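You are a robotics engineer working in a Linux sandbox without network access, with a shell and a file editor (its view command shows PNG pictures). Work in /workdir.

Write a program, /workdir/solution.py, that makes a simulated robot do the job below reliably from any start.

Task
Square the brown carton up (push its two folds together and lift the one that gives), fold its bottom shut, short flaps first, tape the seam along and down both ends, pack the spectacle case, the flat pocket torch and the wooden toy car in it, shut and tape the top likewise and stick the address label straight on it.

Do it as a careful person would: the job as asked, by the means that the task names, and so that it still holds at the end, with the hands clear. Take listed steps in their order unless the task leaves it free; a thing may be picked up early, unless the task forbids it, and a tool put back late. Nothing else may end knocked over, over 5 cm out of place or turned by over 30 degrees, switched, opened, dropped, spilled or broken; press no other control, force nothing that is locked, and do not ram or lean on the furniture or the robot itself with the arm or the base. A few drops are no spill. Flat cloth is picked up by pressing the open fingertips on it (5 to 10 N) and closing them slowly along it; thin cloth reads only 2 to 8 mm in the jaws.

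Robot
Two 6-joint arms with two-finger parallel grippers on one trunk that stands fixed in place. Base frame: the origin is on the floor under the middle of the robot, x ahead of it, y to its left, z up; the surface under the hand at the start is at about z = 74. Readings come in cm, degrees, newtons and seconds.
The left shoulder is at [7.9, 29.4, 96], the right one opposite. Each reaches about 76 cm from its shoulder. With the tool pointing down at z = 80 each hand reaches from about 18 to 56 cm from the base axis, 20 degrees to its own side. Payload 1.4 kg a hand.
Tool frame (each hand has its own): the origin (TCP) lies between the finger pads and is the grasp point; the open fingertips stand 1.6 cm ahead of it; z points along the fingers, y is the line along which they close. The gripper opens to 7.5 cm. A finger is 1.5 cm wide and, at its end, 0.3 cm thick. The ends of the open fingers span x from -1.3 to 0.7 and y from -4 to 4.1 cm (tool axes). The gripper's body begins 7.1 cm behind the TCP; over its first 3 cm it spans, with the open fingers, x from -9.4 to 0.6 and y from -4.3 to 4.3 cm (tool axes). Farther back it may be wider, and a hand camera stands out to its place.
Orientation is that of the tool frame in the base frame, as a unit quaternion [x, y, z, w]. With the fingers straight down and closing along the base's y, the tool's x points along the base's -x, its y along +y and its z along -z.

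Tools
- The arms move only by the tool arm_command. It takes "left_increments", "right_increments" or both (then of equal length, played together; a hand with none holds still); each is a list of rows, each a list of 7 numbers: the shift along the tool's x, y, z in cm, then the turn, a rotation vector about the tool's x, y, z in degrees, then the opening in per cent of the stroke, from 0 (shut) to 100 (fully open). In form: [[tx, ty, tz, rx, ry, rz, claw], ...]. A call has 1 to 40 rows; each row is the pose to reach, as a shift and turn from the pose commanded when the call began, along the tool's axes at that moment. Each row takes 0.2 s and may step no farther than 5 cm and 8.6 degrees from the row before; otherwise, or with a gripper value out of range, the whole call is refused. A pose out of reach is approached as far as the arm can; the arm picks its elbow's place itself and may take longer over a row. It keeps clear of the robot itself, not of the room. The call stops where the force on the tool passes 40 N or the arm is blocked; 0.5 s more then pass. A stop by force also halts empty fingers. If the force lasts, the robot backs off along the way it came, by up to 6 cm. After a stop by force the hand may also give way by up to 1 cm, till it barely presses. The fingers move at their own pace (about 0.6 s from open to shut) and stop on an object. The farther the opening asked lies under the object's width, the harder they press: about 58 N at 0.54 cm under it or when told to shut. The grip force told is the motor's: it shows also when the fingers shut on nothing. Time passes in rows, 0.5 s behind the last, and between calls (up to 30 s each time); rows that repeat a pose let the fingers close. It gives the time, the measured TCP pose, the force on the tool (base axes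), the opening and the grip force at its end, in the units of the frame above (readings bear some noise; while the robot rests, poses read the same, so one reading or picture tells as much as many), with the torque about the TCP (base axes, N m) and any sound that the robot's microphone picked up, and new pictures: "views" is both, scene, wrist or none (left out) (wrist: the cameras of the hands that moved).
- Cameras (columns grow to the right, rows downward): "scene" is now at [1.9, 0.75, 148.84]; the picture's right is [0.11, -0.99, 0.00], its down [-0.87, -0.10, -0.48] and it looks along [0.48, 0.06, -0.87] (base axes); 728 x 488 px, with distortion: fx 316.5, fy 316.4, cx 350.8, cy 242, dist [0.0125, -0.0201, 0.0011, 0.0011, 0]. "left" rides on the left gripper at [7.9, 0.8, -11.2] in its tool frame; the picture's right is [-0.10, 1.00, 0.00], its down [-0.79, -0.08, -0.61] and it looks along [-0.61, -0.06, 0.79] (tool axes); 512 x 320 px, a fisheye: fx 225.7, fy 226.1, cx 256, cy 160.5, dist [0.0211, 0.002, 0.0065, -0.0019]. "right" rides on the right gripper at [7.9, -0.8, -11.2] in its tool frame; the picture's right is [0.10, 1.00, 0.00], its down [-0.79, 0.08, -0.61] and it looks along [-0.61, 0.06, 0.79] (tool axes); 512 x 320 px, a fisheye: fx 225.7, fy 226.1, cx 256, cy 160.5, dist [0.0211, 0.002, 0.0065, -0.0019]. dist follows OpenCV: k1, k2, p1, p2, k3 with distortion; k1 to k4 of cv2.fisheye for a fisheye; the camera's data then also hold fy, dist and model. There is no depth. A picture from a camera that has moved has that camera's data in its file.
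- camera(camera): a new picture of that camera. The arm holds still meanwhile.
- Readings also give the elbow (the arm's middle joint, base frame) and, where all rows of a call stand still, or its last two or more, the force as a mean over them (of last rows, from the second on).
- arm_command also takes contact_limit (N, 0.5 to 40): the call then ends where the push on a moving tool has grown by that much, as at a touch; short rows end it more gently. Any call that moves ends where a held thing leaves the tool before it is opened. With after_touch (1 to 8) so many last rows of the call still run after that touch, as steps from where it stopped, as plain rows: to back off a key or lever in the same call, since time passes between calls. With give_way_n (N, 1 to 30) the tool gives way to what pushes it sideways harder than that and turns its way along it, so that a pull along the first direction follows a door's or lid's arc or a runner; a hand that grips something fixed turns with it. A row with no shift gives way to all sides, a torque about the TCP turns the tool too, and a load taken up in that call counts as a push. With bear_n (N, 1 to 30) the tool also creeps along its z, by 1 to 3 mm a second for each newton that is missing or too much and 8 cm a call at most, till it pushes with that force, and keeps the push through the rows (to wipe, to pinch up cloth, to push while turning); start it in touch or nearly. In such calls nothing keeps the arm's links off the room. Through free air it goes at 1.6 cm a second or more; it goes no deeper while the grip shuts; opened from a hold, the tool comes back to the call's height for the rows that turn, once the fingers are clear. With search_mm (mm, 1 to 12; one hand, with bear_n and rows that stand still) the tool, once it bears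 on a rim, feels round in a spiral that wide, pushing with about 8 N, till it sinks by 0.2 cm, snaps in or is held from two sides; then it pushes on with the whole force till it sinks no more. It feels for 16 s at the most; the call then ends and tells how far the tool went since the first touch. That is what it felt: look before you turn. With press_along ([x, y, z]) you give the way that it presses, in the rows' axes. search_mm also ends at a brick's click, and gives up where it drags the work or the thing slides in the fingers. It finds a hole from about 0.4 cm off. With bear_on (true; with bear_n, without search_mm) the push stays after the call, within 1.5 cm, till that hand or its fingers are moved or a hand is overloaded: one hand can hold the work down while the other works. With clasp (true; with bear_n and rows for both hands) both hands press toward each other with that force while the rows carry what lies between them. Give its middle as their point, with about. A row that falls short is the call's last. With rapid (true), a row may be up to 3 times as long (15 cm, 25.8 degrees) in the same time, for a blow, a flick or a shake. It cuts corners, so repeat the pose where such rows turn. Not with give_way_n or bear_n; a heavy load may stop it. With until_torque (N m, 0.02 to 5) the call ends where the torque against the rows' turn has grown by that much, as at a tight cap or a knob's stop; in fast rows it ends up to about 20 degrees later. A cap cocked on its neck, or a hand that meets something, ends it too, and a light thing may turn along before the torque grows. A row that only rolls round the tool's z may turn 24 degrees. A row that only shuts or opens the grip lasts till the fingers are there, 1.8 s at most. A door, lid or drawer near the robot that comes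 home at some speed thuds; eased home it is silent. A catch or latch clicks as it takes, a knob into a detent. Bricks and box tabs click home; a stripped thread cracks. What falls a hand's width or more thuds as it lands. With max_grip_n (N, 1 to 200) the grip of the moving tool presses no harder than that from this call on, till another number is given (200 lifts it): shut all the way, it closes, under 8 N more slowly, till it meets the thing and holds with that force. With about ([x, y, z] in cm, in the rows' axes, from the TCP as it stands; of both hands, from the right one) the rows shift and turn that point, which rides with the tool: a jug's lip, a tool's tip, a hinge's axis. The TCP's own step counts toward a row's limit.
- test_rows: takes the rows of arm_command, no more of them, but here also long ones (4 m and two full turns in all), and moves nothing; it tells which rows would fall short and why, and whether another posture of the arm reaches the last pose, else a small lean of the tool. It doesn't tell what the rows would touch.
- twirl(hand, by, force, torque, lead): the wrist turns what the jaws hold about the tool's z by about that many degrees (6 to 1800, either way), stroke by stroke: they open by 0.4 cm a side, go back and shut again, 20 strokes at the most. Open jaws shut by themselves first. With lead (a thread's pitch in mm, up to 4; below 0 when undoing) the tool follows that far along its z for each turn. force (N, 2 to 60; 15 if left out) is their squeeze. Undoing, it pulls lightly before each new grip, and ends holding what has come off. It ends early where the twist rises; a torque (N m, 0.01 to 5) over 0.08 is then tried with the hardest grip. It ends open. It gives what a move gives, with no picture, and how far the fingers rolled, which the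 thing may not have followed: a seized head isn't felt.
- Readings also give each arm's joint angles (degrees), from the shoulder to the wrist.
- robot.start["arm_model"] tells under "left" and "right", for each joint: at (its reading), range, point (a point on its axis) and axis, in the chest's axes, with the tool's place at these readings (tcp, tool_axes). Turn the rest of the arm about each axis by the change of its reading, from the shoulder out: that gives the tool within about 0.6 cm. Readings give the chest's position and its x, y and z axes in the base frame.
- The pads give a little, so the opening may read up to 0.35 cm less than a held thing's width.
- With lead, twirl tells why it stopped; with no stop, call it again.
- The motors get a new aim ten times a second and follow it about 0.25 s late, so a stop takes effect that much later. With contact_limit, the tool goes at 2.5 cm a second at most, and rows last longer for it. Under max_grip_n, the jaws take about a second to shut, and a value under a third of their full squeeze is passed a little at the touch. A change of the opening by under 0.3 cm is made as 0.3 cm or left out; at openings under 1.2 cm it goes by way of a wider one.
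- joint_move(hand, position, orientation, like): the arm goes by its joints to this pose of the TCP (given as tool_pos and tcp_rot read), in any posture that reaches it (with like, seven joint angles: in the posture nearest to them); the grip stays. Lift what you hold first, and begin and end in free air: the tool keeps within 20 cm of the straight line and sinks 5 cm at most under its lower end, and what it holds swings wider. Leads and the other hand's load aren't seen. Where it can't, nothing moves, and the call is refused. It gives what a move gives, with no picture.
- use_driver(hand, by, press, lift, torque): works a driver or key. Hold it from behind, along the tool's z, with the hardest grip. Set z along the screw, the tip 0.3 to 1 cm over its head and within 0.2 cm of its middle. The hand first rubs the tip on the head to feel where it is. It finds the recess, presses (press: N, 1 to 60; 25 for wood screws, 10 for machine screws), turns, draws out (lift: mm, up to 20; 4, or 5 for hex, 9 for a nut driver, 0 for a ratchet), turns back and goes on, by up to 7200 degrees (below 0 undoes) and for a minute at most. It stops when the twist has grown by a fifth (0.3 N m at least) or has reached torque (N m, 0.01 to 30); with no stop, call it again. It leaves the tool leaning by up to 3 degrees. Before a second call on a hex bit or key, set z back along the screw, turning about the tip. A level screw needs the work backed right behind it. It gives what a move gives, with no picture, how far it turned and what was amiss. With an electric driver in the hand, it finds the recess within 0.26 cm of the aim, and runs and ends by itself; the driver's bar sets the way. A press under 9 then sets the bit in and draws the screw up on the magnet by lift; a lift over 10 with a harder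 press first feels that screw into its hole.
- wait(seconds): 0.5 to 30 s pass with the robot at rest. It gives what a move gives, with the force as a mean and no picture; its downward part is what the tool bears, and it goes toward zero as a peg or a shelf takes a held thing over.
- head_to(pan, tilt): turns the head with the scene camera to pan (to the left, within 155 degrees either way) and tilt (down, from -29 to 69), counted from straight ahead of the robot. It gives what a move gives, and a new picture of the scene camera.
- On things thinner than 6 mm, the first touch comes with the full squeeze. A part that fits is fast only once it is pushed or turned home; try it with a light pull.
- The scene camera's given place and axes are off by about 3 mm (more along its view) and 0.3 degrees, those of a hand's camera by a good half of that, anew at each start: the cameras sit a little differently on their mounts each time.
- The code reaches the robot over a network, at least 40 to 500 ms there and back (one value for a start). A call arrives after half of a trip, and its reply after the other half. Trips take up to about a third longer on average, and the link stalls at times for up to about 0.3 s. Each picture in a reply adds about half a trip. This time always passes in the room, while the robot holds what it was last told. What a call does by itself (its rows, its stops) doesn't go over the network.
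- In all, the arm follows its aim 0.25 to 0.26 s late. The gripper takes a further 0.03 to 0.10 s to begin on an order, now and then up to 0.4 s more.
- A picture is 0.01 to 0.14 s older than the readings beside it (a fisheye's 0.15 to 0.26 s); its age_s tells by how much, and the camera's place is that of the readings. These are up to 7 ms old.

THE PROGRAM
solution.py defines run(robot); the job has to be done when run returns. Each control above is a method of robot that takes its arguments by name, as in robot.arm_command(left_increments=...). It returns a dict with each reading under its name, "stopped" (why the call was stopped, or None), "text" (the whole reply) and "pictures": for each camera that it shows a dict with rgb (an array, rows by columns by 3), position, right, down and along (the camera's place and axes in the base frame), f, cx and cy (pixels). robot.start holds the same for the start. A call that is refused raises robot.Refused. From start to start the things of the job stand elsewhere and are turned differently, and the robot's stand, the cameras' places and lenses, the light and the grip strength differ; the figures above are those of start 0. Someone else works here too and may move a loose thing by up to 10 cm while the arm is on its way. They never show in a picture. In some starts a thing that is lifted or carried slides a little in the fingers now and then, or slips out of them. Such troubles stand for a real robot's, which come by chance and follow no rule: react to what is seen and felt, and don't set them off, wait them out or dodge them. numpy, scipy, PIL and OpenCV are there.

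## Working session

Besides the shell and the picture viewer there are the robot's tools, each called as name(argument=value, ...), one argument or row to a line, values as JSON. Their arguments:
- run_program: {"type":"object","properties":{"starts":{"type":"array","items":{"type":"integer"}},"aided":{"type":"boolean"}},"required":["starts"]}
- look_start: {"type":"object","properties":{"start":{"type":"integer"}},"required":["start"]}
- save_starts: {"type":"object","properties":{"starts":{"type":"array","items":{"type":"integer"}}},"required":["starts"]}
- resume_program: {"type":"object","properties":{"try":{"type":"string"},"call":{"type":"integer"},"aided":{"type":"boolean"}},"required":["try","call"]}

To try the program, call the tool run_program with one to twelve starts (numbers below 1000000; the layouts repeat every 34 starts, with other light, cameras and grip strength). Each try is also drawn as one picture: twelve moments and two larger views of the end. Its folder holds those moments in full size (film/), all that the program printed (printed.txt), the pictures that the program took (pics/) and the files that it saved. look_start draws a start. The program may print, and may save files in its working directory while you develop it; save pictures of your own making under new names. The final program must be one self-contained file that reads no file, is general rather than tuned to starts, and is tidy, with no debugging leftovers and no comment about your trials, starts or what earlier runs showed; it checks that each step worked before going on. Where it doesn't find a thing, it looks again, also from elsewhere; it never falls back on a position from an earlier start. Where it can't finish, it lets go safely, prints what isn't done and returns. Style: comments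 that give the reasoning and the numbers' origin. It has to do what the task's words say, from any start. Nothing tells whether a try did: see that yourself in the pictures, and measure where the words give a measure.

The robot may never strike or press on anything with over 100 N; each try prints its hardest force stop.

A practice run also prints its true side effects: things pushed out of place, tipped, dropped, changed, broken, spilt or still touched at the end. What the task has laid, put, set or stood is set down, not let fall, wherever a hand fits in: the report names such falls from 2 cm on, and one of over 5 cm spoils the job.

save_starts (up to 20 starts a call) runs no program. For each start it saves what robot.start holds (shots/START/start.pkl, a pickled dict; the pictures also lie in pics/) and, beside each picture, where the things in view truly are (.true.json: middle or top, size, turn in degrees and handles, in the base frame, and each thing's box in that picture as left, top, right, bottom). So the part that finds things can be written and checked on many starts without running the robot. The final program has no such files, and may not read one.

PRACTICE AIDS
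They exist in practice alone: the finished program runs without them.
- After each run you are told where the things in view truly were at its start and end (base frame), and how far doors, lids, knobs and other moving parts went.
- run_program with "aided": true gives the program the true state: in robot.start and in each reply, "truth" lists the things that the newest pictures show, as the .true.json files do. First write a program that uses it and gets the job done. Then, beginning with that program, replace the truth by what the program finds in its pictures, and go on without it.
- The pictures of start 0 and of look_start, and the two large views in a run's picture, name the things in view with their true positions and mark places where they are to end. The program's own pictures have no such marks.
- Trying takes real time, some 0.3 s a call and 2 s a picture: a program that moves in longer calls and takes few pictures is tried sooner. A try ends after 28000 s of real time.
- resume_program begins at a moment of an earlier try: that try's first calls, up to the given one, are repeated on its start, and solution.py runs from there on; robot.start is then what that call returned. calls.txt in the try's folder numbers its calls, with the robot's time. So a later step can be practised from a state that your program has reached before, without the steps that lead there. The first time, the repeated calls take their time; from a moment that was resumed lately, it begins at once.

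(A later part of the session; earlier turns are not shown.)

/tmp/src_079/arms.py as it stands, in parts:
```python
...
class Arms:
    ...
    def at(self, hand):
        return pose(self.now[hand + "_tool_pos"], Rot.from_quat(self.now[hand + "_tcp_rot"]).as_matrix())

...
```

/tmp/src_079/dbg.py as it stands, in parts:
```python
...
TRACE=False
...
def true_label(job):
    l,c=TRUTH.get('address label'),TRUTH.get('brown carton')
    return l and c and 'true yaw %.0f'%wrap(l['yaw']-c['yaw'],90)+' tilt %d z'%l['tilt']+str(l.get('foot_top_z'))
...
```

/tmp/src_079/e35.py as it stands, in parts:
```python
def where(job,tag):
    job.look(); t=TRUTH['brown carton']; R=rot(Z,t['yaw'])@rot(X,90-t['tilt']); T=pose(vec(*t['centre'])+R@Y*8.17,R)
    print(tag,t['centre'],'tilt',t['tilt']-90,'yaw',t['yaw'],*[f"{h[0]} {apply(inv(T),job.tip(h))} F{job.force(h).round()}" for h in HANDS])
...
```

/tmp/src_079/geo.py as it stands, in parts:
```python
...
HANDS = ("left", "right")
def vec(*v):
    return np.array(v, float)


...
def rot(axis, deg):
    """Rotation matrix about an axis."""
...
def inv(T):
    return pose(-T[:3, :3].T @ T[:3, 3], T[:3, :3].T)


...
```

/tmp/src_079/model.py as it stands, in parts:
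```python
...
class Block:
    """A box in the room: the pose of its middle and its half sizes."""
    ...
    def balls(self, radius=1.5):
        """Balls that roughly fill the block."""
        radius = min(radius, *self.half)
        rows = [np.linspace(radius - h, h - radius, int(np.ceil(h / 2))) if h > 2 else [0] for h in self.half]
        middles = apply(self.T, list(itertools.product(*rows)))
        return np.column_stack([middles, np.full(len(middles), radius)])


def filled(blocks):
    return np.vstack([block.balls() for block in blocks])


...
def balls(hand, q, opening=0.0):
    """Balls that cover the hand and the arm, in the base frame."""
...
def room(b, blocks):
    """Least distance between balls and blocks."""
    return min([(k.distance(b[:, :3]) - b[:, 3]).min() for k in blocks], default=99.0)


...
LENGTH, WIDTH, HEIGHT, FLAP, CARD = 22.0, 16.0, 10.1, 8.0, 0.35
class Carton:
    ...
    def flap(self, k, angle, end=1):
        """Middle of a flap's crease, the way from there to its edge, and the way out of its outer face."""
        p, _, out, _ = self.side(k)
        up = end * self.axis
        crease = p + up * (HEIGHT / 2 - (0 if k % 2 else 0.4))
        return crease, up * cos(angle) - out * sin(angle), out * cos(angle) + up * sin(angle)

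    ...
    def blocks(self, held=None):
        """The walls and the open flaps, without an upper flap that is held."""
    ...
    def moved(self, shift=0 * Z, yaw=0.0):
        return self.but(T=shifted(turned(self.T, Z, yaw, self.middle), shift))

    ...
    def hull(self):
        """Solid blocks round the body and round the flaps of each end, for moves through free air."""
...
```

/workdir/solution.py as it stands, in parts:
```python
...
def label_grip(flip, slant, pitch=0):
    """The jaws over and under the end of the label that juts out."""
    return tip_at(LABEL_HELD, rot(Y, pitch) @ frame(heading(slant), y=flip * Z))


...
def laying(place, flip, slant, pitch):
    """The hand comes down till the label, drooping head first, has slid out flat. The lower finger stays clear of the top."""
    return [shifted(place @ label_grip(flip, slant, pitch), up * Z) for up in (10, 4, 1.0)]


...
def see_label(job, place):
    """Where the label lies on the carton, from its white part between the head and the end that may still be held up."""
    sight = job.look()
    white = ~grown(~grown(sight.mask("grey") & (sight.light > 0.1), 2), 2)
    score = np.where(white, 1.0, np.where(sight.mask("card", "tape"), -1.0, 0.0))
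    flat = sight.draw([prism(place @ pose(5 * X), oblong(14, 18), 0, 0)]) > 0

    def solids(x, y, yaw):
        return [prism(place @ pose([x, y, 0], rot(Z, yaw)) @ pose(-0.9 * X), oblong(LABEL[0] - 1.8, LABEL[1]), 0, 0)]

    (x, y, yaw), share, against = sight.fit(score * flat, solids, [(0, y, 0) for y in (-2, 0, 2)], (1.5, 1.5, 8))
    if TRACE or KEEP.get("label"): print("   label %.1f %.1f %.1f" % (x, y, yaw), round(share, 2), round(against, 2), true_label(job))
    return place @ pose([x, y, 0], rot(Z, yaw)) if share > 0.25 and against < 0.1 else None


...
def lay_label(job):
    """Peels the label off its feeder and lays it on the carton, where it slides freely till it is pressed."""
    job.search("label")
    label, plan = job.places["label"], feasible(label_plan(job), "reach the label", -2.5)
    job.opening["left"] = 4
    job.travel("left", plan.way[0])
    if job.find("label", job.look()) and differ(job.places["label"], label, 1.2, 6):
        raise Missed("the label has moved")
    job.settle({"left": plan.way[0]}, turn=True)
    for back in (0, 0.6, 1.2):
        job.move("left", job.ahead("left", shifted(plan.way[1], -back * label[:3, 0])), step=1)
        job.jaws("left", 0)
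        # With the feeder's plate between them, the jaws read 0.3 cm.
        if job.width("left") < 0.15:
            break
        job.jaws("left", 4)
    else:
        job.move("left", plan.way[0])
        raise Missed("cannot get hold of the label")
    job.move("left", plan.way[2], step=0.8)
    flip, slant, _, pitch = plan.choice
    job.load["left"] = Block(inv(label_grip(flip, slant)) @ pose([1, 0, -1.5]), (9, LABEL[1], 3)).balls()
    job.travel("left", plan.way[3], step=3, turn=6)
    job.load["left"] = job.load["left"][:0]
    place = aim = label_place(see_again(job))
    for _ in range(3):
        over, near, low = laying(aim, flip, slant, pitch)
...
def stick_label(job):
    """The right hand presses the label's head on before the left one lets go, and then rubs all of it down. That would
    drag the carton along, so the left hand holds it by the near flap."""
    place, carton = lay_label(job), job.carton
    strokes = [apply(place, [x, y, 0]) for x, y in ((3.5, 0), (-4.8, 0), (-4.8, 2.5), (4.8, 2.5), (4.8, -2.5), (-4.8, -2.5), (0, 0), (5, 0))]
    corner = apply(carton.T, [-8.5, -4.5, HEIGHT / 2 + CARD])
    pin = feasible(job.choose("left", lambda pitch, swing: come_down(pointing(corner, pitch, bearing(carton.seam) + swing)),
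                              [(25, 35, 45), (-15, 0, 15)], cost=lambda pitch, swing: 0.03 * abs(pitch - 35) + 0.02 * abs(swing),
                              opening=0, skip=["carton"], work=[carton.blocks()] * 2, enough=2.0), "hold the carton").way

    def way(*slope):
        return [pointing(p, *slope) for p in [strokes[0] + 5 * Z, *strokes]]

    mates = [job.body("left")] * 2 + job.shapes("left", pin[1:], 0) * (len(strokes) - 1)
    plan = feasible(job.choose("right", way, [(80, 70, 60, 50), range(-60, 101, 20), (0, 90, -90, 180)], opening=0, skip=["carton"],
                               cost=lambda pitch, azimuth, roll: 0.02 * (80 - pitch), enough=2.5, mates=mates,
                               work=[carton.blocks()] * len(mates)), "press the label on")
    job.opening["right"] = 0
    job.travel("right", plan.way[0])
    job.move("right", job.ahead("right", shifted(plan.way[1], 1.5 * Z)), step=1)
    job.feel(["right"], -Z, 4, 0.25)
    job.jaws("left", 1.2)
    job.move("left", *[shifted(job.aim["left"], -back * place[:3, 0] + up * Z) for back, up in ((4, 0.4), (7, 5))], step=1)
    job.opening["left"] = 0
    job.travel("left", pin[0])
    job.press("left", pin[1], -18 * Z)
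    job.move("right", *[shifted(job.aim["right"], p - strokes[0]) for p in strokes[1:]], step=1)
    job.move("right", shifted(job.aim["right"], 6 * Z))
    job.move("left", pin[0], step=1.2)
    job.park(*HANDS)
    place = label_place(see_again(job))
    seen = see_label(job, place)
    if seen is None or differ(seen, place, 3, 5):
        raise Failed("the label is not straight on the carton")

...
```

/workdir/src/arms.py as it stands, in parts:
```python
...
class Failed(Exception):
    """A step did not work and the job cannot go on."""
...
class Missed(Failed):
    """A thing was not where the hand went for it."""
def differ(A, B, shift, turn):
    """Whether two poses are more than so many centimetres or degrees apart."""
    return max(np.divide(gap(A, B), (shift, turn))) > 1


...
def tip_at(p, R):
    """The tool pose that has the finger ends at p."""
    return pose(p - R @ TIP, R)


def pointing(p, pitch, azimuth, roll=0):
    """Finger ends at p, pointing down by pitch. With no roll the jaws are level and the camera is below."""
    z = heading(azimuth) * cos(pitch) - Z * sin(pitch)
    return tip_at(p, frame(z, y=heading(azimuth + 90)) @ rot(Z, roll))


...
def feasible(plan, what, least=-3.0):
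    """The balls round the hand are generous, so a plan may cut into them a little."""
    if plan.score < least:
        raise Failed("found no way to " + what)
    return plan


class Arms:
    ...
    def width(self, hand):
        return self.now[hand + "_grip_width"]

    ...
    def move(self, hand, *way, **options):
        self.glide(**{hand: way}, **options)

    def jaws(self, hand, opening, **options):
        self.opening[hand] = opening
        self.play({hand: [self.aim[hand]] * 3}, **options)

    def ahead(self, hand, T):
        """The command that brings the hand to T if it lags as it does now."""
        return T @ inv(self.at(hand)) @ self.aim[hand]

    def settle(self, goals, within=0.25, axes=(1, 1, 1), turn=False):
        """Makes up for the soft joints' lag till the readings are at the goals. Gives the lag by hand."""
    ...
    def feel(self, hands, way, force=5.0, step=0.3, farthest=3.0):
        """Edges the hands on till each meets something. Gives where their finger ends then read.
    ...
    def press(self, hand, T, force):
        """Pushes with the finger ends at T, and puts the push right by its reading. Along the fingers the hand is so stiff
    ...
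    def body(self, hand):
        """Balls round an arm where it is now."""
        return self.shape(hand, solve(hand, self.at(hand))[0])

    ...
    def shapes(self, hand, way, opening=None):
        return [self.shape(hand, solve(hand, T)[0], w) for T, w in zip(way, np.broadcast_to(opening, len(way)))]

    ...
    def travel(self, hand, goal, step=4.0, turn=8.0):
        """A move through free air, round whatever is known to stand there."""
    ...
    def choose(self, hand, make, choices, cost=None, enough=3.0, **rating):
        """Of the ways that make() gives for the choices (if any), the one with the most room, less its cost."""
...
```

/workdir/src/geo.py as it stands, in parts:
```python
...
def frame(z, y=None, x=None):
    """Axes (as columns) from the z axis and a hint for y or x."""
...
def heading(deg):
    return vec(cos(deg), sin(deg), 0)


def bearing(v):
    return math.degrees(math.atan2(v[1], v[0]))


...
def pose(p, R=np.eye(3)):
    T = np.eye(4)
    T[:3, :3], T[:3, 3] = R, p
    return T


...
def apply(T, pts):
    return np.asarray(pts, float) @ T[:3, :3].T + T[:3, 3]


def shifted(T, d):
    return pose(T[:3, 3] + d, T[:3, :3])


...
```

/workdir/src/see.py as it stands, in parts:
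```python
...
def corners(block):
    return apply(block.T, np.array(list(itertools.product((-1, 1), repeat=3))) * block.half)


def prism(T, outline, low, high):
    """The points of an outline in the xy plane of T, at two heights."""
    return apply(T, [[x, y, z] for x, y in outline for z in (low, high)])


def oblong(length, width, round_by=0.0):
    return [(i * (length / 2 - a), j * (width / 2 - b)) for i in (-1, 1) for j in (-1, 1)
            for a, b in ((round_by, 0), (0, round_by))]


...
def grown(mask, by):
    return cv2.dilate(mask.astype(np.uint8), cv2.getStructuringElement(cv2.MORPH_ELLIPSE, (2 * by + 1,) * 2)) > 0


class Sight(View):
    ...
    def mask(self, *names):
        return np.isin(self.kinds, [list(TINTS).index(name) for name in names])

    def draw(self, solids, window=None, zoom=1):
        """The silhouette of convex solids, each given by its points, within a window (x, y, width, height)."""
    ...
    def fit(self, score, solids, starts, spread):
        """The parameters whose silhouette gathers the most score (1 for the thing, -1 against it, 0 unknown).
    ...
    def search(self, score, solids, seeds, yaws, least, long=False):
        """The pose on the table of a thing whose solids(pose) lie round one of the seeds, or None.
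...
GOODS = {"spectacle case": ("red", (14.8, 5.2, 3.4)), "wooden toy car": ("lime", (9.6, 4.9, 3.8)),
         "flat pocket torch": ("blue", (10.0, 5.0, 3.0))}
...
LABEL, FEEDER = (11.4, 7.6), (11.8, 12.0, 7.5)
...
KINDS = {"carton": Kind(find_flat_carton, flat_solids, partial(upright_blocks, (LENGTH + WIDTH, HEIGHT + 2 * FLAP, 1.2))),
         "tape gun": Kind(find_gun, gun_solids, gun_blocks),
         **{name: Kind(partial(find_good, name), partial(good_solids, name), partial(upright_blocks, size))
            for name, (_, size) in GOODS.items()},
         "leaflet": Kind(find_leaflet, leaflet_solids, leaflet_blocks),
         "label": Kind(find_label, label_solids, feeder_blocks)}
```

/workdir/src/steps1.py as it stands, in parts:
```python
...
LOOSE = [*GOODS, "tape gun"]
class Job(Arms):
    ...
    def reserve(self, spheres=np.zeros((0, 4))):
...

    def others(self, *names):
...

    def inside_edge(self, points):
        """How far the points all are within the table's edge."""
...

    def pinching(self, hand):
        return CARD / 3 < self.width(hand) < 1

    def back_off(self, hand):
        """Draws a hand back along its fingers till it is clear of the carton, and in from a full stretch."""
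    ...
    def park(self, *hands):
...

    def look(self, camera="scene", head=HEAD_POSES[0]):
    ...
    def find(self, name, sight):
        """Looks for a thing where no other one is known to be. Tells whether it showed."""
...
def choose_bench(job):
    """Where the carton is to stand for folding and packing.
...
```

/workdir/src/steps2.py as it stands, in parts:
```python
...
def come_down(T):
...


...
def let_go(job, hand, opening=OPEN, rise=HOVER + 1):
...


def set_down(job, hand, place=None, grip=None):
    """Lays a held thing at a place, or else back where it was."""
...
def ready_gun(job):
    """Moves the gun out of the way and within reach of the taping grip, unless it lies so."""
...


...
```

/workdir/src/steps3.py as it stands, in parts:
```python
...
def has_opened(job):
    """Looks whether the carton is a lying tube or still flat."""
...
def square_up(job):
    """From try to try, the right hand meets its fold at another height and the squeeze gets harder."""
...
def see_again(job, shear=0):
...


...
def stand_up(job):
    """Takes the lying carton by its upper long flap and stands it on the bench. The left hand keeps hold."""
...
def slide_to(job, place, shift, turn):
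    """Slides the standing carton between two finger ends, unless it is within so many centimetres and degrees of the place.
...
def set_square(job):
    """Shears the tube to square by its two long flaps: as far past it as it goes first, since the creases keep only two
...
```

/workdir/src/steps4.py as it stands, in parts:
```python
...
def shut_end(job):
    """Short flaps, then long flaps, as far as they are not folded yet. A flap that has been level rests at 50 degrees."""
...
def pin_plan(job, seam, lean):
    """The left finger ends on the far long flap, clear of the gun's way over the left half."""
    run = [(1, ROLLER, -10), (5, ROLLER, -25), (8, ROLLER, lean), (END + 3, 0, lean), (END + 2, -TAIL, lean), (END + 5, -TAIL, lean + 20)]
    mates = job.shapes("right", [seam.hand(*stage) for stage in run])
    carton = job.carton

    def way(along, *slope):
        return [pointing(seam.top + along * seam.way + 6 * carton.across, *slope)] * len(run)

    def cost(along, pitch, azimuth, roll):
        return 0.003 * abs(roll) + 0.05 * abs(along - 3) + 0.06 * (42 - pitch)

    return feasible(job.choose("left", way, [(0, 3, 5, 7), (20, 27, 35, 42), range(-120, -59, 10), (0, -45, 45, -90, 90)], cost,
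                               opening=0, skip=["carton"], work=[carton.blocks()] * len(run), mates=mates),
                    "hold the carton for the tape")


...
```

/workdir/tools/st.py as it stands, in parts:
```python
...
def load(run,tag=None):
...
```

```bash
cd /workdir && cat src/steps5.py; cat tools/dry.py
```

```text
# ---------------------------------------------------------------- turning over
# Between two finger ends the carton swings as on an axle. This point of the end walls is about level with its centre of
# mass and nearer, so that the carton comes to hang with its far wall down once it is lifted by 5.5 cm.
AXLE, LIFT = vec(0, -4.2, -1.6), 8.0
CLASP = 14  # N; the fingers hold on card with a seventh of their push, and the carton weighs 1 N


def laid_over(carton, shift, turn=90):
    """The carton after such a turn and a shift, seen from its open end."""
    T = turned(carton.T, carton.seam, -turn, apply(carton.T, AXLE)) @ pose(0 * Z, rot(X, 180))
    return Carton(T, carton.shear, carton.lower, carton.upper).moved(shift).resting()


def clasp_plan(job, shift, skip=()):
    """The hands only shift, for the carton slides out between finger ends that turn. They keep out of its swing, and
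    touch it with a corner: a finger's end that lies flat on the wall would keep it from swinging."""
    carton = job.carton
    swing = Block(carton.T @ pose(AXLE + 4 * Z), (LENGTH + 2 * CARD, 28, 36))

    def way(hand, *slope):
        T, out = on_end_wall(carton, hand, AXLE, *slope), OUTWARD[hand] * carton.seam
        held = [T, shifted(T, LIFT * Z), shifted(T, shift + 0.8 * Z)]
        if abs(T[:3, 0] @ out) > 0.36 and all(solve(hand, squeezing(hand, H, -CLASP * out))[1] > 2 for H in held):
            return [shifted(T, 3 * out), *held, shifted(held[-1], 4 * out + 2 * Z)]

    return choose_clasp(job, way, (0, 30, -30, -45, 60, -60, 150, -150, 180),
                        lambda pitch, inward, roll: 3 * max(0, 0.55 - abs(cos(roll)) * cos(inward)),
                        work=[[swing]] * 3 + [laid_over(carton, shift).blocks()] * 2, skip=["carton", *skip])


def choose_lying_place(job, first=True):
    """How far to shift the carton so that it can be stood up again, were the loose things away. Reserves the room."""
    loose, best = ["tape gun", *GOODS], (-99, None, None)
    for along, across in sorted(itertools.product((0, -4, 4, 8), (0, 4, 8, 12)), key=lambda p: math.dist(p, (0, 4))):
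        shift = along * job.carton.seam + across * job.carton.across
        cartons = carton_way(job, laid_over(job.carton, shift), loose)
        spheres = np.vstack([filled(c.blocks()) for c in cartons[:-1]])
        score = min(room(spheres, job.others("carton", *loose) + TRUNK) - 0.5, job.inside_edge([cartons[0].middle]) - 7)
        plans = []
        for plan in (lambda: stand_plan(job, cartons, loose), lambda: clasp_plan(job, shift, loose)):
            if score > best[0]:
                plans.append(plan())
                score = min(score, plans[-1].score)
        if score > best[0]:
            ways = [("left", plans[0].way), *plans[1].way.items()]
            best = (score, shift, np.vstack([spheres, *[b for hand, way in ways for b in job.shapes(hand, way, 0)]]))
        if score > 0.5:
            break
    if best[0] < 0 and differ(job.carton.T, job.carton.but(T=job.bench).resting().T, 2, 5) and first:
        slide_to(job, job.bench, 2, 5)
        return choose_lying_place(job, False)
    if best[1] is None:
        raise Failed("found no place to turn the carton over")
    job.reserve(best[2])
    return best[1]


def tail_share(sight, carton):
    """How much of the tape on the left end shows where it would be."""
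    middle = vec(-LENGTH / 2 - CARD, 0, (1 if carton.upper is None else -1) * (HEIGHT / 2 - 1.8))
    return sight.mask("tape")[sight.draw([prism(carton.T @ pose(middle), oblong(0, 4), -1.8, 1.8)]) > 0].mean()


def see_which(job, *guesses):
    """Tells which way up the carton has come to rest. Its outlines are much alike, so the tape has the last word."""
    job.park(*HANDS)
    for head in HEAD_POSES[:3]:
        sight = job.look(head=head)
        fits = [job.fit_carton(sight, guess, 0, 7.5) for guess in guesses]
        shares = [tail_share(sight, carton) if carton else 0 for carton in fits]
        if TRACE: print("   which", shares)
        if max(shares) > 0.3:
            return job.put_carton(fits[np.argmax(shares)])
    raise Failed("lost sight of the carton")


def lay_over(job):
    """Lifts the carton between the hands till it has swung round, and lays it on its far wall."""
    shift = choose_lying_place(job)
    make_room(job)
    carton = job.carton
    try:
        carried = carry_clasped(job, feasible(clasp_plan(job, shift), "clasp the carton").way, CLASP)
    except Stopped:
        carried = True
        for hand in HANDS:
            job.back_off(hand)
    if carried:
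        job.blocks["carton"] += laid_over(carton, shift).hull()
        see_which(job, carton.moved(shift), laid_over(carton, shift), laid_over(carton, shift, 180))
    job.reserve()


def turn_over(job):
    """A quarter turn between the hands, and another one by a flap."""
    for _ in range(6):
        if job.carton.upper is None:
            lay_over(job)
    if job.carton.upper is None:
        raise Failed("the carton did not swing over")
    stand_up(job)
    if job.pinching("left"):
        steer(job, "left")
    else:
        slide_to(job, job.bench, 3, 7)
    spread_long_flaps(job)


# ---------------------------------------------------------------- packing
def in_carton(carton, along, across, height, tilt=0.0):
    """The hand pointing down into the carton with its camera toward the left end and its finger ends at that height over
    the bottom. It is 20.2 cm long, so it fits no other way. A tilt takes the finger ends toward the far wall."""
    p = carton.middle + along * carton.seam + across * carton.across + (height - HEIGHT / 2) * Z
    return tip_at(p, rot(carton.seam, tilt) @ frame(-Z, x=-carton.seam))


def packing_way(carton, across, height, tilt, ease):
    """The hand goes in with room on the fingers' side. Then it shifts till they touch the flap there, which leaves all
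    the spare 1.8 cm to the camera, whatever the errors. Over the carton it leans as far as the arm's reach asks."""
    rim = HEIGHT + FLAP
    return [in_carton(carton, -0.5, 0, rim + 3.5, ease), in_carton(carton, -0.5, 0, rim - 4, ease / 3),
            in_carton(carton, -0.5, 0, rim - 8.5), in_carton(carton, 2.0, 0, rim - 8.5),
            in_carton(carton, 1.6, across, rim - 9, tilt), in_carton(carton, 1.4, across, height + 1, tilt)]


# Where each thing goes: how far from the middle toward the far wall, on how high a bed, and the hand's tilt. The hand is
# too long to reach the carton's ends, so there are two lanes only and the torch lies on the case. The wrist's motor
# stands out toward the far flap, so that lane is nearer to the middle.
PACKING = {"spectacle case": (-3.6, 0, -5), "wooden toy car": (3.1, 0, 13), "flat pocket torch": (-3.4, 3.4, -2)}


def shows_inside(job, name):
    sight = job.look("right")
    mouth = prism(job.carton.T, oblong(LENGTH - 2, WIDTH - 2), -3, 0)
    return np.count_nonzero(sight.mask(GOODS[name][0]) & (sight.draw([mouth]) > 0)) > 150


def within_reach(job, name, spare, place):
    """Whether the right hand can take a good there from straight above, as it has to for packing, and also so many
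    centimetres farther out. Near full stretch, the arm sags and swings."""
    return any(score > spare / 3 - 0.5 and solve("right", shifted(place @ grip, HOVER * Z + spare * outward("right", place)))[1] > 0
               for score, _, grip in good_grips(job, name, place, "right", upright=True))


def at_hand(job, name):
    return within_reach(job, name, 1.5, job.places[name])


def passing_on(job, name):
    """What a good's new spot has to be like, if the right hand cannot pack it from the old one."""
    return partial(within_reach, job, name, 2.5), 0.15


def lies_inside(job, name):
    """Looks for a good that has been let go. The head sees it in the carton as if it lay on the table there."""
    if name not in job.places:
        job.search(name)
    if job.carton.hull()[0].distance(job.places[name][:3, 3] + Z) < 0:
        job.remove(name)
    return name not in job.places


@again_if_missed
@again_if_lost
def pack_good(job, name):
    def grip(place):
        if not within_reach(job, name, 0, place):
            raise Missed("cannot reach the " + name)
        return "right", good_grips(job, name, place, "right", upright=True)[0].way

    if lies_inside(job, name):
        return job.packed.add(name)
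    for _ in range(3):
        if not at_hand(job, name):
            move_good(job, name, *passing_on(job, name))
    job.park("left")
    take_good(job, name, grip)
    across, bed, tilt = PACKING[name]
    for _ in range(4):
        plan = feasible(job.choose("right", lambda ease: packing_way(job.carton, across, bed + 1.3, tilt, ease), [range(0, 31, 6)],
                                   cost=lambda ease: 0.04 * ease, enough=2.0, opening=job.width("right"), skip=["carton"]),
                        "reach into the carton")
        job.travel("right", plan.way[0], step=3, turn=6)
        if still_there(job):
            break
    job.settle({"right": plan.way[0]}, turn=True)
    job.move("right", *[job.ahead("right", T) for T in plan.way[1:3]], step=1.5, turn=4)
    job.move("right", *[job.ahead("right", T) for T in plan.way[3:]], step=1.2, turn=4)
    job.feel(["right"], -Z, farthest=2.2)
    let_go(job, "right", job.width("right") + (1.0 if name != "wooden toy car" else 1.4), 0)
    job.move("right", plan.way[-2], in_carton(job.carton, 1.2, 0, 11), *plan.way[1::-1], step=1.5, turn=4)
    if not shows_inside(job, name):
        raise Missed("the %s does not show in the carton" % name)
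    job.packed.add(name)


def pack(job):
    """The car may go in at any time, so it goes first if it lies at hand or where the others have to be passed on."""
    case, car, torch = PACKING
    for name in (case, torch, car):
        for blocking in (car, torch):
            if name not in job.places or at_hand(job, name) or moving_plan(job, name, *passing_on(job, name)).score > -1.5:
                break
            if blocking == car and car in job.places:
                pack_good(job, car)
            elif blocking == torch != name:
                move_good(job, torch, lambda place: place[1, 3] > 22)
        if name not in job.packed:
            pack_good(job, name)
# offline run of solution.py with a perfect robot and perception: ./py tools/dry.py [-v] layouts...
import sys,pickle,glob,os,copy,time,io,contextlib,numpy as np
from scipy.spatial.transform import Rotation as Rot
F=pickle.load(open('/workdir/view/found.pkl','rb')); src=open('/workdir/solution.py').read()
st0=pickle.load(open(glob.glob('/workdir/runs/040_start0/log.pkl')[0],'rb'))[0]
NAMES={'carton':'brown carton','tape gun':'blue tape gun','leaflet':'carton leaflet','label':'address label'}
def one(n):
    g={}; exec(src,g); g['DRY']=True; g['VERBOSE']='-vv' in sys.argv
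    class R:
        class Refused(Exception): pass
        def __init__(s): s.s={k:v for k,v in st0.items() if k not in('pictures','truth')}; s.s['text']=''; s.s['stopped']=None; s.start=dict(s.s); s.calls=0
        def arm_command(s,**k):
            job=g['JOB'][0]; s.calls+=1
            for h in('left','right'):
                rows=k.get(h+'_increments')
                if rows:
                    r=rows[-1]; T=job.aim[h]@g['pose'](r[:3],g['from_rotvec'](r[3:6])); m=len(rows); last=np.eye(4)
                    for row in rows:
                        M=g['pose'](row[:3],g['from_rotvec'](row[3:6])); d,a=g['gap'](last,M); last=M; assert d<=5 and a<=8.6,(d,a)
                    s.s[h+'_tool_pos']=list(T[:3,3]); s.s[h+'_tcp_rot']=list(Rot.from_matrix(T[:3,:3]).as_quat())
                    f=sys._getframe(); w=.3
                    while f:
                        if f.f_code.co_name=='take': w=sum(f.f_locals['widths'])/2
                        if f.f_code.co_name=='lay_label': w=.03
                        f=f.f_back
                    s.s[h+'_grip_width']=r[6]*.075 if r[6] else (s.s[h+'_grip_width'] if len(job.load[h]) else w)
            s.s['t']+=m*.2+.8; return dict(s.s)
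        def __getattr__(s,n): return lambda **k:dict(s.s)
    J=g['Job']; slid=[]; _sl=g['slide_carton']
    g['slide_carton']=lambda job,goal:(_sl(job,goal),slid.append(goal))
    def look(s,*a,**k): s.outline=F[n]['outline']; s.robot.calls+=1
    def find(s,name,sight):
        if name not in s.places: s.put(name,slid[-1] if name=='carton' and slid else F[n][NAMES.get(name,name)])
        return True
    def see_carton(s,guess,*a,**k):
        if k.get('shear')==23:
            if not opened: return None
            guess=g['on_its_side'](s.places['carton'],46)
        s.put_carton(guess); return guess
    opened=[]; _oc=g['open_carton']; g['open_carton']=lambda job,goal,*a:(opened.append((job.places['carton'],goal)),_oc(job,goal,*a))
    J.look,J.find,J.see_carton=look,find,see_carton
    if 'dry_patch' in g: g['dry_patch']()
    r=R(); out=io.StringIO(); t=time.time()
    with contextlib.redirect_stdout(out): g['run'](r)
    lines=out.getvalue().split('\n')
    if not any(a.startswith('-v') for a in sys.argv):
        lim=float(os.environ.get('LIM',0.3))
        lines=[l for l in lines if l.startswith(('FAILED','  !!')) or l.startswith('  plan') and float(l.split()[1])<lim]
    b=g['JOB'][0].bench
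    return f"{n}: t{r.s['t']:.0f} calls {r.calls} cpu {time.time()-t:.0f} bench {b[0,3]:.0f} {b[1,3]:.0f} {g['bearing'](b[:3,0]):.0f} moves {out.getvalue().count('== moved')}"+''.join(f" slid {T[0,3]:.0f} {T[1,3]:.0f} {g['bearing'](T[:3,0]):.0f}" for T in slid)+''.join(' open %d %d %d'%(A[0,3],A[1,3],g['bearing'](A[:3,0]))+(' -> %d %d %d'%(B[0,3],B[1,3],g['bearing'](B[:3,0])) if g['differ'](A,B,.1,1) else '') for A,B in opened)+''.join('\n   '+l.strip()[:170] for l in lines if l.strip())
os.chdir('/tmp')
ns=[int(a) for a in sys.argv[1:] if a[0]!='-'] or range(34)
from multiprocessing import Pool
import re,collections
agg=collections.OrderedDict(); heads=[]
with Pool(2) as p:
    for n,o in zip(ns,p.imap(one,ns)):
        if any(a.startswith('-v') for a in sys.argv): print(o,flush=True); continue
        L=o.split('\n'); heads.append(re.sub(r' calls \d+| bench| t\d+','',L[0]))
        for l in L[1:]:
            l=l.strip()
            if l.startswith('plan'): w=l.split(); key=' '.join(w[2:]).split(' (')[0]+' '+' '.join(re.findall(r'[lr] [a-zA-Z0-9/ =-]+@\d+',l.split(')')[-1])); key=re.sub(r'=-?\d+','',key); v=w[1]
            elif l.startswith('!!'): w=l.split(); key='margin '+w[3]+' '+w[-1]; v=w[4]
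            else: key=l.split(" ['")[0][:90]+' '+l.split(" ['")[-1][-50:]; v=''
            agg.setdefault(key,[]).append(f'{n}:{v}' if v else str(n))
if '-h' in sys.argv: print(' | '.join(heads))
for k,v in agg.items(): print(k,'=>',' '.join(v[:8]),f'(+{len(v)-8})' if len(v)>8 else '')
```

```bash
cd /workdir && sed -n 130,263p src/see.py
```

```text
            found, share, against = self.fit(score, seen, starts, (2, 2, 12, 3, 3)[:count])
            if share > least and against < max(0.12, 0.25 * share):
                return lying(*found[:3])
        return None

    def dark_line(self, T, length, piece, ground):
        """The sharpest dark line that runs along x within 3 cm of the origin of T, with such ground on both sides.
        Gives its y, and by how much the best piece of it is darker."""
        xs, ys = np.arange(-length / 2, length / 2, 0.25), np.arange(-3.8, 3.8, 0.1)
        px = self.project(apply(T, [[x, y, 0] for x in xs for y in ys])).reshape(len(xs), len(ys), 2).astype(np.float32)
        light, ground = (cv2.remap(image.astype(np.float32), px, None, cv2.INTER_LINEAR) for image in (self.light, ground))
        depth = (np.minimum(light[:, :-16], light[:, 16:]) - light[:, 8:-8]) * (ground[:, :-16] * ground[:, 16:] > 0.99)
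        depth = cv2.blur(depth, (3, 4 * piece), borderType=cv2.BORDER_CONSTANT).max(0)
        return ys[8 + depth.argmax()], depth.max()

    def table(self):
        """The outline of the table top in the base frame."""
        solid = cv2.morphologyEx(self.mask("table").astype(np.uint8), cv2.MORPH_OPEN, np.ones((7, 7)))
        hull = cv2.convexHull(cv2.findNonZero(solid))
        return cv2.convexHull(self.on_plane(hull[:, 0], TABLE * Z)[:, :2].astype(np.float32))


# The things to pack: colour and size.
GOODS = {"spectacle case": ("red", (14.8, 5.2, 3.4)), "wooden toy car": ("lime", (9.6, 4.9, 3.8)),
         "flat pocket torch": ("blue", (10.0, 5.0, 3.0))}


def good_solids(name, T):
    length, width, height = GOODS[name][1]
    if name == "wooden toy car":  # a low body between the wheels, with a cabin on it
        return [prism(T, oblong(9.2, 3.2), 1.0, 2.3), prism(T, oblong(3.4, 2.8), 2.3, height - 0.2)]
    return [prism(T, oblong(length, width, 0.7), 0.4, height - 0.4)]


def find_good(name, sight, allowed):
    # Closing the mask fills the highlights in, which are as pale as the table.
    own = ~grown(~grown(sight.mask(GOODS[name][0]) & allowed, 3), 3)
    seeds = sight.blobs(own, TABLE + 2, 12)
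    return sight.search(own * 1.0 - (sight.mask("table") & ~own), partial(good_solids, name), seeds, range(0, 180, 15), 0.45)


# The tape gun's frame has its origin in the roller, x from the handle toward the roller, y to the side
# of the roll, and z along the roller. Sizes from the pictures.
ROLLER, ROLL, ROLL_RADIUS, HANDLE_Y, GUN_HALF = 1.2, vec(-10.45, 5.75, 0), 5.3, 3.2, 2.9
GUN_WEIGHT, GUN_MIDDLE = 4.5, vec(-13, 4.5, 0)


def gun_solids(G):
    handle = [(x - 23.05, y + HANDLE_Y) for x, y in oblong(13.1, 2.2)]
    return [prism(G, circle(*ROLL[:2], ROLL_RADIUS), -2.45, 2.45), prism(G, handle, -1.6, 1.6)]


def gun_blocks(G):
    return [Block(G @ pose([-8, 5, 0]), (18, 12.5, 5.8)), Block(G @ pose([-23, HANDLE_Y, 0]), (13, 2.4, 3.4))]


def find_gun(sight, allowed):
    own = sight.mask("tape", "blue") & allowed
    from_roll = pose(GUN_HALF * Z - ROLL)
    seeds = sight.blobs(sight.mask("tape") & allowed, TABLE + 4, 15)
    T = sight.search(own * 1.0 - sight.mask("table"), lambda T: gun_solids(T @ from_roll), seeds, range(0, 360, 10), 0.6, True)
    return None if T is None else T @ from_roll


def flat_solids(T):
    return [prism(T, oblong(LENGTH + WIDTH, HEIGHT + 2 * FLAP - 0.3), 0.1, 1.1)]


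def find_flat_carton(sight, allowed):
    """The middle of the flat carton, with x along its walls toward the robot's right."""
    own = sight.mask("card") & allowed
    seeds = sight.blobs(own, TABLE + 1, 300)
    return sight.search(own * 1.0 - sight.mask("table"), flat_solids, seeds, range(-170, -9, 10), 0.5)


# The label, with x toward its yellow head, lies on top of its feeder and juts out at the other end.
LABEL, FEEDER = (11.4, 7.6), (11.8, 12.0, 7.5)


def label_solids(T):
    return [prism(T, oblong(*LABEL), 0, 0)]


def feeder_blocks(label):
    return [Block(label @ pose([2.6, 0, -FEEDER[2] / 2]), FEEDER), Block(label, (*LABEL, 0.2))]


def find_label(sight, allowed):
    z = TABLE + FEEDER[2]
    white = sight.mask("grey") & (sight.light > 0.15) & allowed
    head = sight.mask("tape") & grown(white, 6)
    # Closing the mask fills the print in.
    own = ~grown(~grown(white | head, 3), 3)
    for p in sight.blobs(head, z, 2):
        def solids(T):
            return [prism(T @ pose([-4.7, 0, 0]), oblong(*LABEL), FEEDER[2], FEEDER[2])]
        T = sight.search(own * 2.0 - 1, solids, [p], range(0, 360, 10), 0.85)
        if T is not None:
            return T @ pose([-4.7, 0, FEEDER[2]])
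    return None


# The leaflet stands like a roof, with x pointing away from the robot: its width, front foot, ridge and back foot.
LEAFLET, FOOT, RIDGE, BACK = 42.0, vec(-10.4, 0, 0), vec(5.3, 0, 26.5), vec(8.9, 0, 0)


def leaflet_solids(T):
    return [apply(T, [p + side * LEAFLET / 2 * Y for side in (-1, 1) for p in (FOOT, RIDGE, BACK)])]


def leaflet_blocks(T):
    return [Block(T @ pose((p + RIDGE) / 2, frame(RIDGE - p, y=Y)), (0.6, LEAFLET, np.linalg.norm(RIDGE - p)))
            for p in (FOOT, BACK)]


def find_leaflet(sight, allowed):
    own = (sight.mask("grey") & (sight.light > 0.1) | sight.mask("card", "tape")) & allowed
    seeds = sight.blobs(own, TABLE + 3, 150)
    return sight.search(own * 1.0 - sight.mask("table"), leaflet_solids, seeds, range(-40, 41, 10), 0.1)


def upright_blocks(size, T):
    return [Block(T @ pose(size[2] / 2 * Z), size)]


# For each thing: how it is found, its outline for the cameras and its room for the arms. They are looked
# for in this order, since the later ones share colours with the earlier ones.
Kind = namedtuple("Kind", "find solids blocks")
KINDS = {"carton": Kind(find_flat_carton, flat_solids, partial(upright_blocks, (LENGTH + WIDTH, HEIGHT + 2 * FLAP, 1.2))),
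         "tape gun": Kind(find_gun, gun_solids, gun_blocks),
         **{name: Kind(partial(find_good, name), partial(good_solids, name), partial(upright_blocks, size))
            for name, (_, size) in GOODS.items()},
         "leaflet": Kind(find_leaflet, leaflet_solids, leaflet_blocks),
         "label": Kind(find_label, label_solids, feeder_blocks)}
```

```bash
cd /workdir && ls runs | tail -14; for s in runs/079_start*; do echo "-- $s"; grep -n -E "label|FAILED" $s/printed.txt | cut -c1-200 | tail -6; done
```

```text
078_start4
078_start6
078_start7
078_start8
079_start0
079_start11
079_start13
079_start14
079_start2
079_start20
079_start3
079_start6
079_start7
079_start8
-- runs/079_start0
82:FAILED Stopped('a move was stopped: stopped in row 3 (right hand): the force on the tool passed its limit at 46 N (the readings are from after the stop); the commanded pose is now the measured one'
-- runs/079_start11
53:FAILED Failed('the right arm does not get through') ['tape_seam:2311', 'tape_once:2290', 'take_gun:1327', 'take:1197', 'travel:668']
-- runs/079_start13
80:FAILED Failed('lost sight of the carton') ['shut_end:2115', 'bend_short_flap:1925', 'grasp_flap:1684', 'arrive:1679', 'still_there:1661', 'see_again:1655']
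-- runs/079_start14
174:   label 0.8 -0.5 0.8 0.67 0.0 true yaw 6 tilt 14 z[84.7, 87.4]
175:== lay_label #661 t1362 cpu61
176:FAILED Stopped('there is nothing to press on') ['stick_label:2618', 'press:583']
-- runs/079_start2
126:FAILED Failed('the tape does not cover the seam') ['tape_seam:2316']
-- runs/079_start20
169:   label -6.1 2.3 -1.0 0.0 0.0 true yaw -33 tilt 83 z[74.0, 85.3]
171:   label -0.2 8.3 1.2 0.0 0.0 true yaw -33 tilt 83 z[74.0, 85.3]
173:   label -6.2 2.2 -1.3 0.0 0.0 true yaw -33 tilt 83 z[74.0, 85.3]
175:   label -6.1 2.1 -0.1 0.0 0.0 true yaw -32 tilt 83 z[74.0, 85.3]
177:   label -6.1 2.2 -0.3 0.0 0.0 true yaw -32 tilt 83 z[74.0, 85.3]
178:FAILED Missed('the label does not show on the carton') ['stick_label:2596', 'lay_label:2583']
-- runs/079_start3
125:   label 0.4 -0.6 -0.6 0.64 0.0 true yaw 0 tilt 10 z[84.4, 86.6]
126:== lay_label #570 t1194 cpu49
127:FAILED Stopped('there is nothing to press on') ['stick_label:2618', 'press:583']
-- runs/079_start6
128:FAILED Stopped('a move was stopped: stopped in row 7 (left hand): the force on the tool passed its limit at 41 N (the readings are from after the stop); the commanded pose is now the measured one'
-- runs/079_start7
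170:FAILED Stopped('a move was stopped: stopped in row 33 (left hand): the arm was blocked (forearm on something outside); the commanded pose is now the measured one') ['stick_label:2596', 'lay_label:
-- runs/079_start8
34:FAILED Failed('found no way to hold the short flaps') ['shut_end:2124', 'hold_short_flaps:2014']
```

```bash
cd /workdir && cat > src/steps6.py <<'EOF'


# ---------------------------------------------------------------- the label
LABEL_HELD = vec(-4.3, 0, 0)  # the finger ends stop 1 cm short of the feeder
LABEL_ASIDE = 3.6  # from the seam, so that the label lies on one flap as on the leaflet


def label_grip(flip, slant, pitch=0):
    """The jaws over and under the end of the label that juts out."""
    return tip_at(LABEL_HELD, rot(Y, pitch) @ frame(heading(slant), y=flip * Z))


def label_place(carton):
    return carton.T @ pose([0, LABEL_ASIDE, HEIGHT / 2 + CARD])


def laying(place, flip, slant, pitch):
    """The hand comes down till the label, drooping head first, has slid out flat. The lower finger stays clear of the top."""
    return [shifted(place @ label_grip(flip, slant, pitch), up * Z) for up in (10, 4, 1.0)]


def label_plan(job, carton):
    """At the feeder the forearm is low, so it has to keep well clear of the carton."""
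    label, place = job.places["label"], label_place(carton)

    def way(flip, slant, taking, pitch):
        T = label @ label_grip(flip, slant, taking)
        return [shifted(T, -4 * label[:3, 0]), shifted(T, 0.2 * Z), shifted(T, 7 * Z + label[:3, 0]), *laying(place, flip, slant, pitch)]

    around = job.blocks["label"][:1] + [Block(carton.T, vec(LENGTH, WIDTH, HEIGHT) + 4)]
    return job.choose("left", way, [(1, -1), (0, -15, 15, -30, 30), (0, 10, 20, 30), (20, 26, 32)], opening=[4, 4, 0, 0, 0, 0],
                      cost=lambda flip, slant, taking, pitch: 0.03 * (abs(slant) + taking + pitch - 20), enough=2.0,
                      skip=["label", "carton"], work=[around] * 3 + [carton.blocks()] * 3)


def labelling_place(job):
    """The nearest place for the carton that leaves the left hand room at the feeder."""
    best = (label_plan(job, job.carton).score + 0.5, job.carton.T)
    for shift in sorted(itertools.product((-8, -4, 0, 4), (-14, -10, -6, 0, 6), [0]), key=np.linalg.norm):
        carton = job.carton.moved(vec(*shift))
        free = min(room(filled(carton.hull()), job.others("carton")), job.inside_edge(corners(carton.hull()[0])) + 4)
        if best[0] < 0 and free > 1.5 and any(shift):
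            best = max(best, (label_plan(job, carton).score, carton.T), key=lambda entry: entry[0])
    return best[1]


def see_label(job, place):
    """Where the label lies on the carton, from its white part between the head and the end that may still be held up."""
    sight = job.look()
    white = ~grown(~grown(sight.mask("grey") & (sight.light > 0.1), 2), 2)
    score = np.where(white, 1.0, np.where(sight.mask("card", "tape"), -1.0, 0.0))
    flat = sight.draw([prism(place @ pose(5 * X), oblong(14, 18), 0, 0)]) > 0

    def solids(x, y, yaw):
        return [prism(place @ pose([x, y, 0], rot(Z, yaw)) @ pose(-0.9 * X), oblong(LABEL[0] - 1.8, LABEL[1]), 0, 0)]

    (x, y, yaw), share, against = sight.fit(score * flat, solids, [(0, y, 0) for y in (-2, 0, 2)], (1.5, 1.5, 8))
    if TRACE or KEEP.get("label"): print("   label %.1f %.1f %.1f" % (x, y, yaw), round(share, 2), round(against, 2), true_label(job))
    return place @ pose([x, y, 0], rot(Z, yaw)) if share > 0.25 and against < 0.1 else None


@again_if_missed
def take_label(job, deeper):
    """Peels the label off its feeder."""
    job.search("label")
    slide_to(job, labelling_place(job), 1.5, 10)
    job.park("right")
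    label, plan = job.places["label"], feasible(label_plan(job, job.carton), "reach the label")
    job.opening["left"] = 4
    job.travel("left", plan.way[0])
    if job.find("label", job.look()) and differ(job.places["label"], label, 1.2, 6):
        raise Missed("the label has moved")
    job.settle({"left": plan.way[0]}, turn=True)
    job.move("left", job.ahead("left", shifted(plan.way[1], deeper * label[:3, 0])), step=1)
    for _ in range(3):
        job.jaws("left", 0)
        # With the feeder's plate between them the jaws read 0.3 cm. Opened wide, they would pull the sticky label down.
        if job.width("left") < 0.15:
            break
        job.jaws("left", 1.0)
        job.move("left", shifted(job.aim["left"], -0.8 * label[:3, 0]), step=0.5)
    else:
        raise Failed("cannot get hold of the label")
    job.label_grip = plan.choice[0], plan.choice[1], plan.choice[3]
    job.move("left", plan.way[2], step=0.8)


def lay_label(job):
    """Holds the label flat on the carton, where it slides freely till it is pressed, and puts it straight by sight."""
    if not job.label_grip:
        take_label(job, 0)
    elif job.find("label", job.look()):
        take_label(job, 0.8)
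    flip, slant, pitch = job.label_grip
    job.load["left"] = Block(inv(label_grip(flip, slant)) @ pose([1, 0, -1.5]), (9, LABEL[1], 3)).balls()
    job.travel("left", laying(label_place(job.carton), flip, slant, pitch)[0], step=3, turn=6)
    job.load["left"] = job.load["left"][:0]
    place = aim = label_place(see_again(job))
    for _ in range(3):
        over, near, low = laying(aim, flip, slant, pitch)
        job.move("left", job.ahead("left", near), step=1.5, turn=4)
        job.move("left", job.ahead("left", low), step=0.7)
        seen = see_label(job, place)
        if seen is None:
            job.move("left", over)
            raise Failed("the label does not show on the carton")
        if not differ(seen, place, 1.2, 2.5):
            break
        job.move("left", job.ahead("left", near), step=1)
        aim = place @ inv(seen) @ aim
    else:
        job.move("left", job.ahead("left", laying(aim, flip, slant, pitch)[2]), step=0.7, turn=3)


def stick_label(job):
    """The right hand presses the label's head on before the left one lets go, and then rubs all of it down. That would
    drag the carton along, so the left hand holds it by the near flap."""
    if not job.label_laid:
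        lay_label(job)
    carton, place = job.carton, label_place(job.carton)
    strokes = [apply(place, [x, y, 0]) for x, y in ((3.5, 0), (-4.8, 0), (-4.8, 2.5), (4.8, 2.5), (4.8, -2.5), (-4.8, -2.5), (0, 0), (5, 0))]
    corner = apply(carton.T, [-7.5, -4.5, HEIGHT / 2 + CARD])
    pin = feasible(job.choose("left", lambda pitch, swing: come_down(pointing(corner, pitch, bearing(carton.seam) + swing)),
                              [(25, 35, 45), (-15, 0, 15, 30)], cost=lambda pitch, swing: 0.03 * abs(pitch - 35) + 0.02 * abs(swing),
                              opening=0, skip=["carton"], work=[carton.blocks()] * 2, enough=2.0), "hold the carton").way

    def way(*slope):
        return [pointing(p, *slope) for p in [strokes[0] + 5 * Z, *strokes]]

    mates = [job.body("left")] * 2 + job.shapes("left", pin[1:], 0) * (len(strokes) - 1)
    plan = feasible(job.choose("right", way, [(80, 70, 60, 50), range(-60, 101, 20), (0, 90, -90, 180)], opening=0, skip=["carton"],
                               cost=lambda pitch, azimuth, roll: 0.02 * (80 - pitch), enough=2.5, mates=mates,
                               work=[carton.blocks()] * len(mates)), "press the label on")
    job.opening["right"] = 0
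    job.travel("right", plan.way[0])
    job.move("right", job.ahead("right", shifted(plan.way[1], 1.5 * Z)), step=1)
    job.feel(["right"], -Z, 4, 0.25)
    if job.label_grip:
        job.label_grip, job.label_laid = None, True
        job.jaws("left", 1.2)
        job.move("left", *[shifted(job.aim["left"], -back * place[:3, 0] + up * Z) for back, up in ((4, 0.4), (7, 5))], step=1)
    job.opening["left"] = 0
    job.travel("left", pin[0])
    job.press("left", pin[1], -18 * Z)
    job.move("right", *[shifted(job.aim["right"], p - strokes[0]) for p in strokes[1:]], step=1)
    job.move("right", shifted(job.aim["right"], 6 * Z))
    job.move("left", pin[0], step=1.2)
    job.park(*HANDS)
    place = label_place(see_again(job))
    seen = see_label(job, place)
    if seen is None or differ(seen, place, 3, 5):
        raise Failed("the label is not straight on the carton")
EOF
cat > src/steps7.py <<'EOF'


# ---------------------------------------------------------------- the job
def survey(job):
    job.search(*KINDS)
    job.bench = choose_bench(job)


def form_carton(job):
    if "carton" in job.places:
        square_up(job)
    job.park("right")
    stand_up(job)
    set_square(job)


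def shut_and_tape(job):
    ready_gun(job)
    shut_end(job)


def free_hands(job):
    """Lets go of the carton, takes the hands away from it and lays down what they hold, except for the label."""
    for hand in HANDS:
        job.aim[hand] = job.at(hand)
        if hand not in job.held and job.pinching(hand):
            with contextlib.suppress(Stopped):
                job.jaws(hand, 2.5)
    for hand in sorted(HANDS, key=lambda h: h in job.held):
        if hand in job.held:
            with contextlib.suppress(Stopped):
                job.move(hand, shifted(job.at(hand), 3 * Z), step=1.2)
        if room(job.body(hand), job.blocks.get("carton", ())) < 0:
            job.back_off(hand)
        if hand in job.held and job.width(hand) > 1.2:
            set_down(job, hand)
        elif hand in job.held:
            let_go(job, hand)
        job.park(hand)


def take_stock(job):
    """Looks for everything again."""
    job.reserve()
    if "carton" in job.places:
        has_opened(job)
    elif job.carton:
        see_again(job, 0 if job.carton.shear == 90 else 20)
    job.search(*[name for name in LOOSE if name not in job.packed and (name in job.places or name not in GOODS)])


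STEPS = [("find the things", survey), ("square the carton up", form_carton),
         ("fold the bottom shut", shut_and_tape), ("tape the bottom", tape_seam),
         ("turn the carton over", turn_over), ("pack the goods", pack),
         ("fold the top shut", shut_and_tape), ("tape the top", tape_seam),
         ("stick the label on", stick_label)]


def attempt(job, step, tries=3):
    """Each step goes on from the state that it finds, so after trouble it is begun again with free hands and a fresh look."""
    for first in [True] + [False] * (tries - 1):
        try:
            if not first:
                free_hands(job)
                take_stock(job)
            step(job)
            return True
        except Failed as trouble:
            print("Trouble:", trouble)
    return False


def do_job(job):
    undone = [what for what, step in itertools.dropwhile(lambda entry: attempt(job, entry[1]), STEPS)]
    if undone:
        attempt(job, free_hands)
    if job.gun_home is not None and not attempt(job, return_gun):
        undone.append("lay the tape gun back")
    attempt(job, free_hands)
    print("Not done: " + "; ".join(undone) if undone else "The carton is packed, taped and labelled.")
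EOF
sed -n 95,176p src/model.py
```

```text
        self.middle, self.seam, self.axis = T[:3, 3], T[:3, 0], T[:3, 2]
        self.across = rot(self.axis, shear) @ self.seam

    def but(self, **changes):
        return Carton(**{**dict(T=self.T, shear=self.shear, upper=self.upper, lower=self.lower), **changes})

    def side(self, k):
        """Middle of a wall's inner face, the way along it, the way out of it, and its length."""
        sign = 1 if k < 2 else -1
        if k % 2:
            p, along, length = self.across * WIDTH / 2, -self.seam, LENGTH
        else:
            p, along, length = self.seam * LENGTH / 2, self.across, WIDTH
        return self.middle + sign * p, sign * along, sign * cross(along, self.axis), length

    def flap(self, k, angle, end=1):
        """Middle of a flap's crease, the way from there to its edge, and the way out of its outer face."""
        p, _, out, _ = self.side(k)
        up = end * self.axis
        crease = p + up * (HEIGHT / 2 - (0 if k % 2 else 0.4))
        return crease, up * cos(angle) - out * sin(angle), out * cos(angle) + up * sin(angle)

    def hinge(self, k, angle=None):
        """The frame of an upper flap: x runs along its crease, z from there toward its edge."""
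        crease, edge, face = self.flap(k, self.upper[k] if angle is None else angle)
        return pose(crease + CARD / 2 * face, frame(edge, x=self.side(k)[1]))

    def folded(self, k, angle):
        return self.but(upper=(*self.upper[:k], angle, *self.upper[k + 1:]))

    def on_flap(self, k, angle, reach, along=0.0, above=0.0):
        """A point on or above the outer face of an upper flap."""
        crease, edge, face = self.flap(k, angle)
        return crease + reach * edge + along * self.side(k)[1] + (CARD + above) * face

    def blocks(self, held=None):
        """The walls and the open flaps, without an upper flap that is held."""
        found = []
        for k in range(4):
            p, along, out, length = self.side(k)
            found.append(Block(pose(p + out * CARD / 2, frame(out, x=along)), (length, HEIGHT, CARD)))
            for end, angles in ((1, self.upper), (-1, self.lower)):
                if angles is not None and (end, k) != (1, held):
                    crease, edge, face = self.flap(k, angles[k], end)
                    middle = crease + edge * FLAP / 2 + face * CARD / 2
                    found.append(Block(pose(middle, frame(face, x=along)), (length, FLAP, CARD)))
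        return found

    def panels(self):
        """The corners of each wall, open flap and shut end."""
        found = []
        for k in range(4):
            p, along, out, length = self.side(k)
            ends = np.outer((-1, 1), along * length / 2)
            found.append(np.vstack([p + out * CARD + ends + e * self.axis * HEIGHT / 2 for e in (1, -1)]))
            for end, angles in ((1, self.upper), (-1, self.lower)):
                if angles is not None:
                    crease, edge, face = self.flap(k, angles[k], end)
                    found.append(np.vstack([crease + face * CARD + ends * 0.97 + r * edge for r in (0, FLAP)]))
        walls = np.vstack(found[::len(found) // 4])
        for end, angles in ((1, self.upper), (-1, self.lower)):
            if angles is None:
                found.append(walls[end * (walls - self.middle) @ self.axis > 0] + end * CARD * self.axis)
        return found

    def moved(self, shift=0 * Z, yaw=0.0):
        return self.but(T=shifted(turned(self.T, Z, yaw, self.middle), shift))

    def resting(self, above=0.0):
        """The same carton with its lowest point on the table, or so far above it."""
        return self.moved((TABLE + above - np.vstack(self.panels())[:, 2].min()) * Z)

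    def hull(self):
        """Solid blocks round the body and round the flaps of each end, for moves through free air."""
        found = [Block(self.T, (LENGTH + 2 * CARD + WIDTH * abs(cos(self.shear)), WIDTH + 2 * CARD, HEIGHT))]
        for end, angles in ((1, self.upper), (-1, self.lower)):
            if angles is not None:
                height = FLAP * max(0.05, max(cos(a) for a in angles))
                wider = 2 * FLAP * max(0, sin(-min(angles)))
                size = (2 * found[0].half[0] + wider, 2 * found[0].half[1] + wider, height)
                found.append(Block(self.T @ pose([0, 0, end * (HEIGHT + height) / 2]), size))
        return found
```

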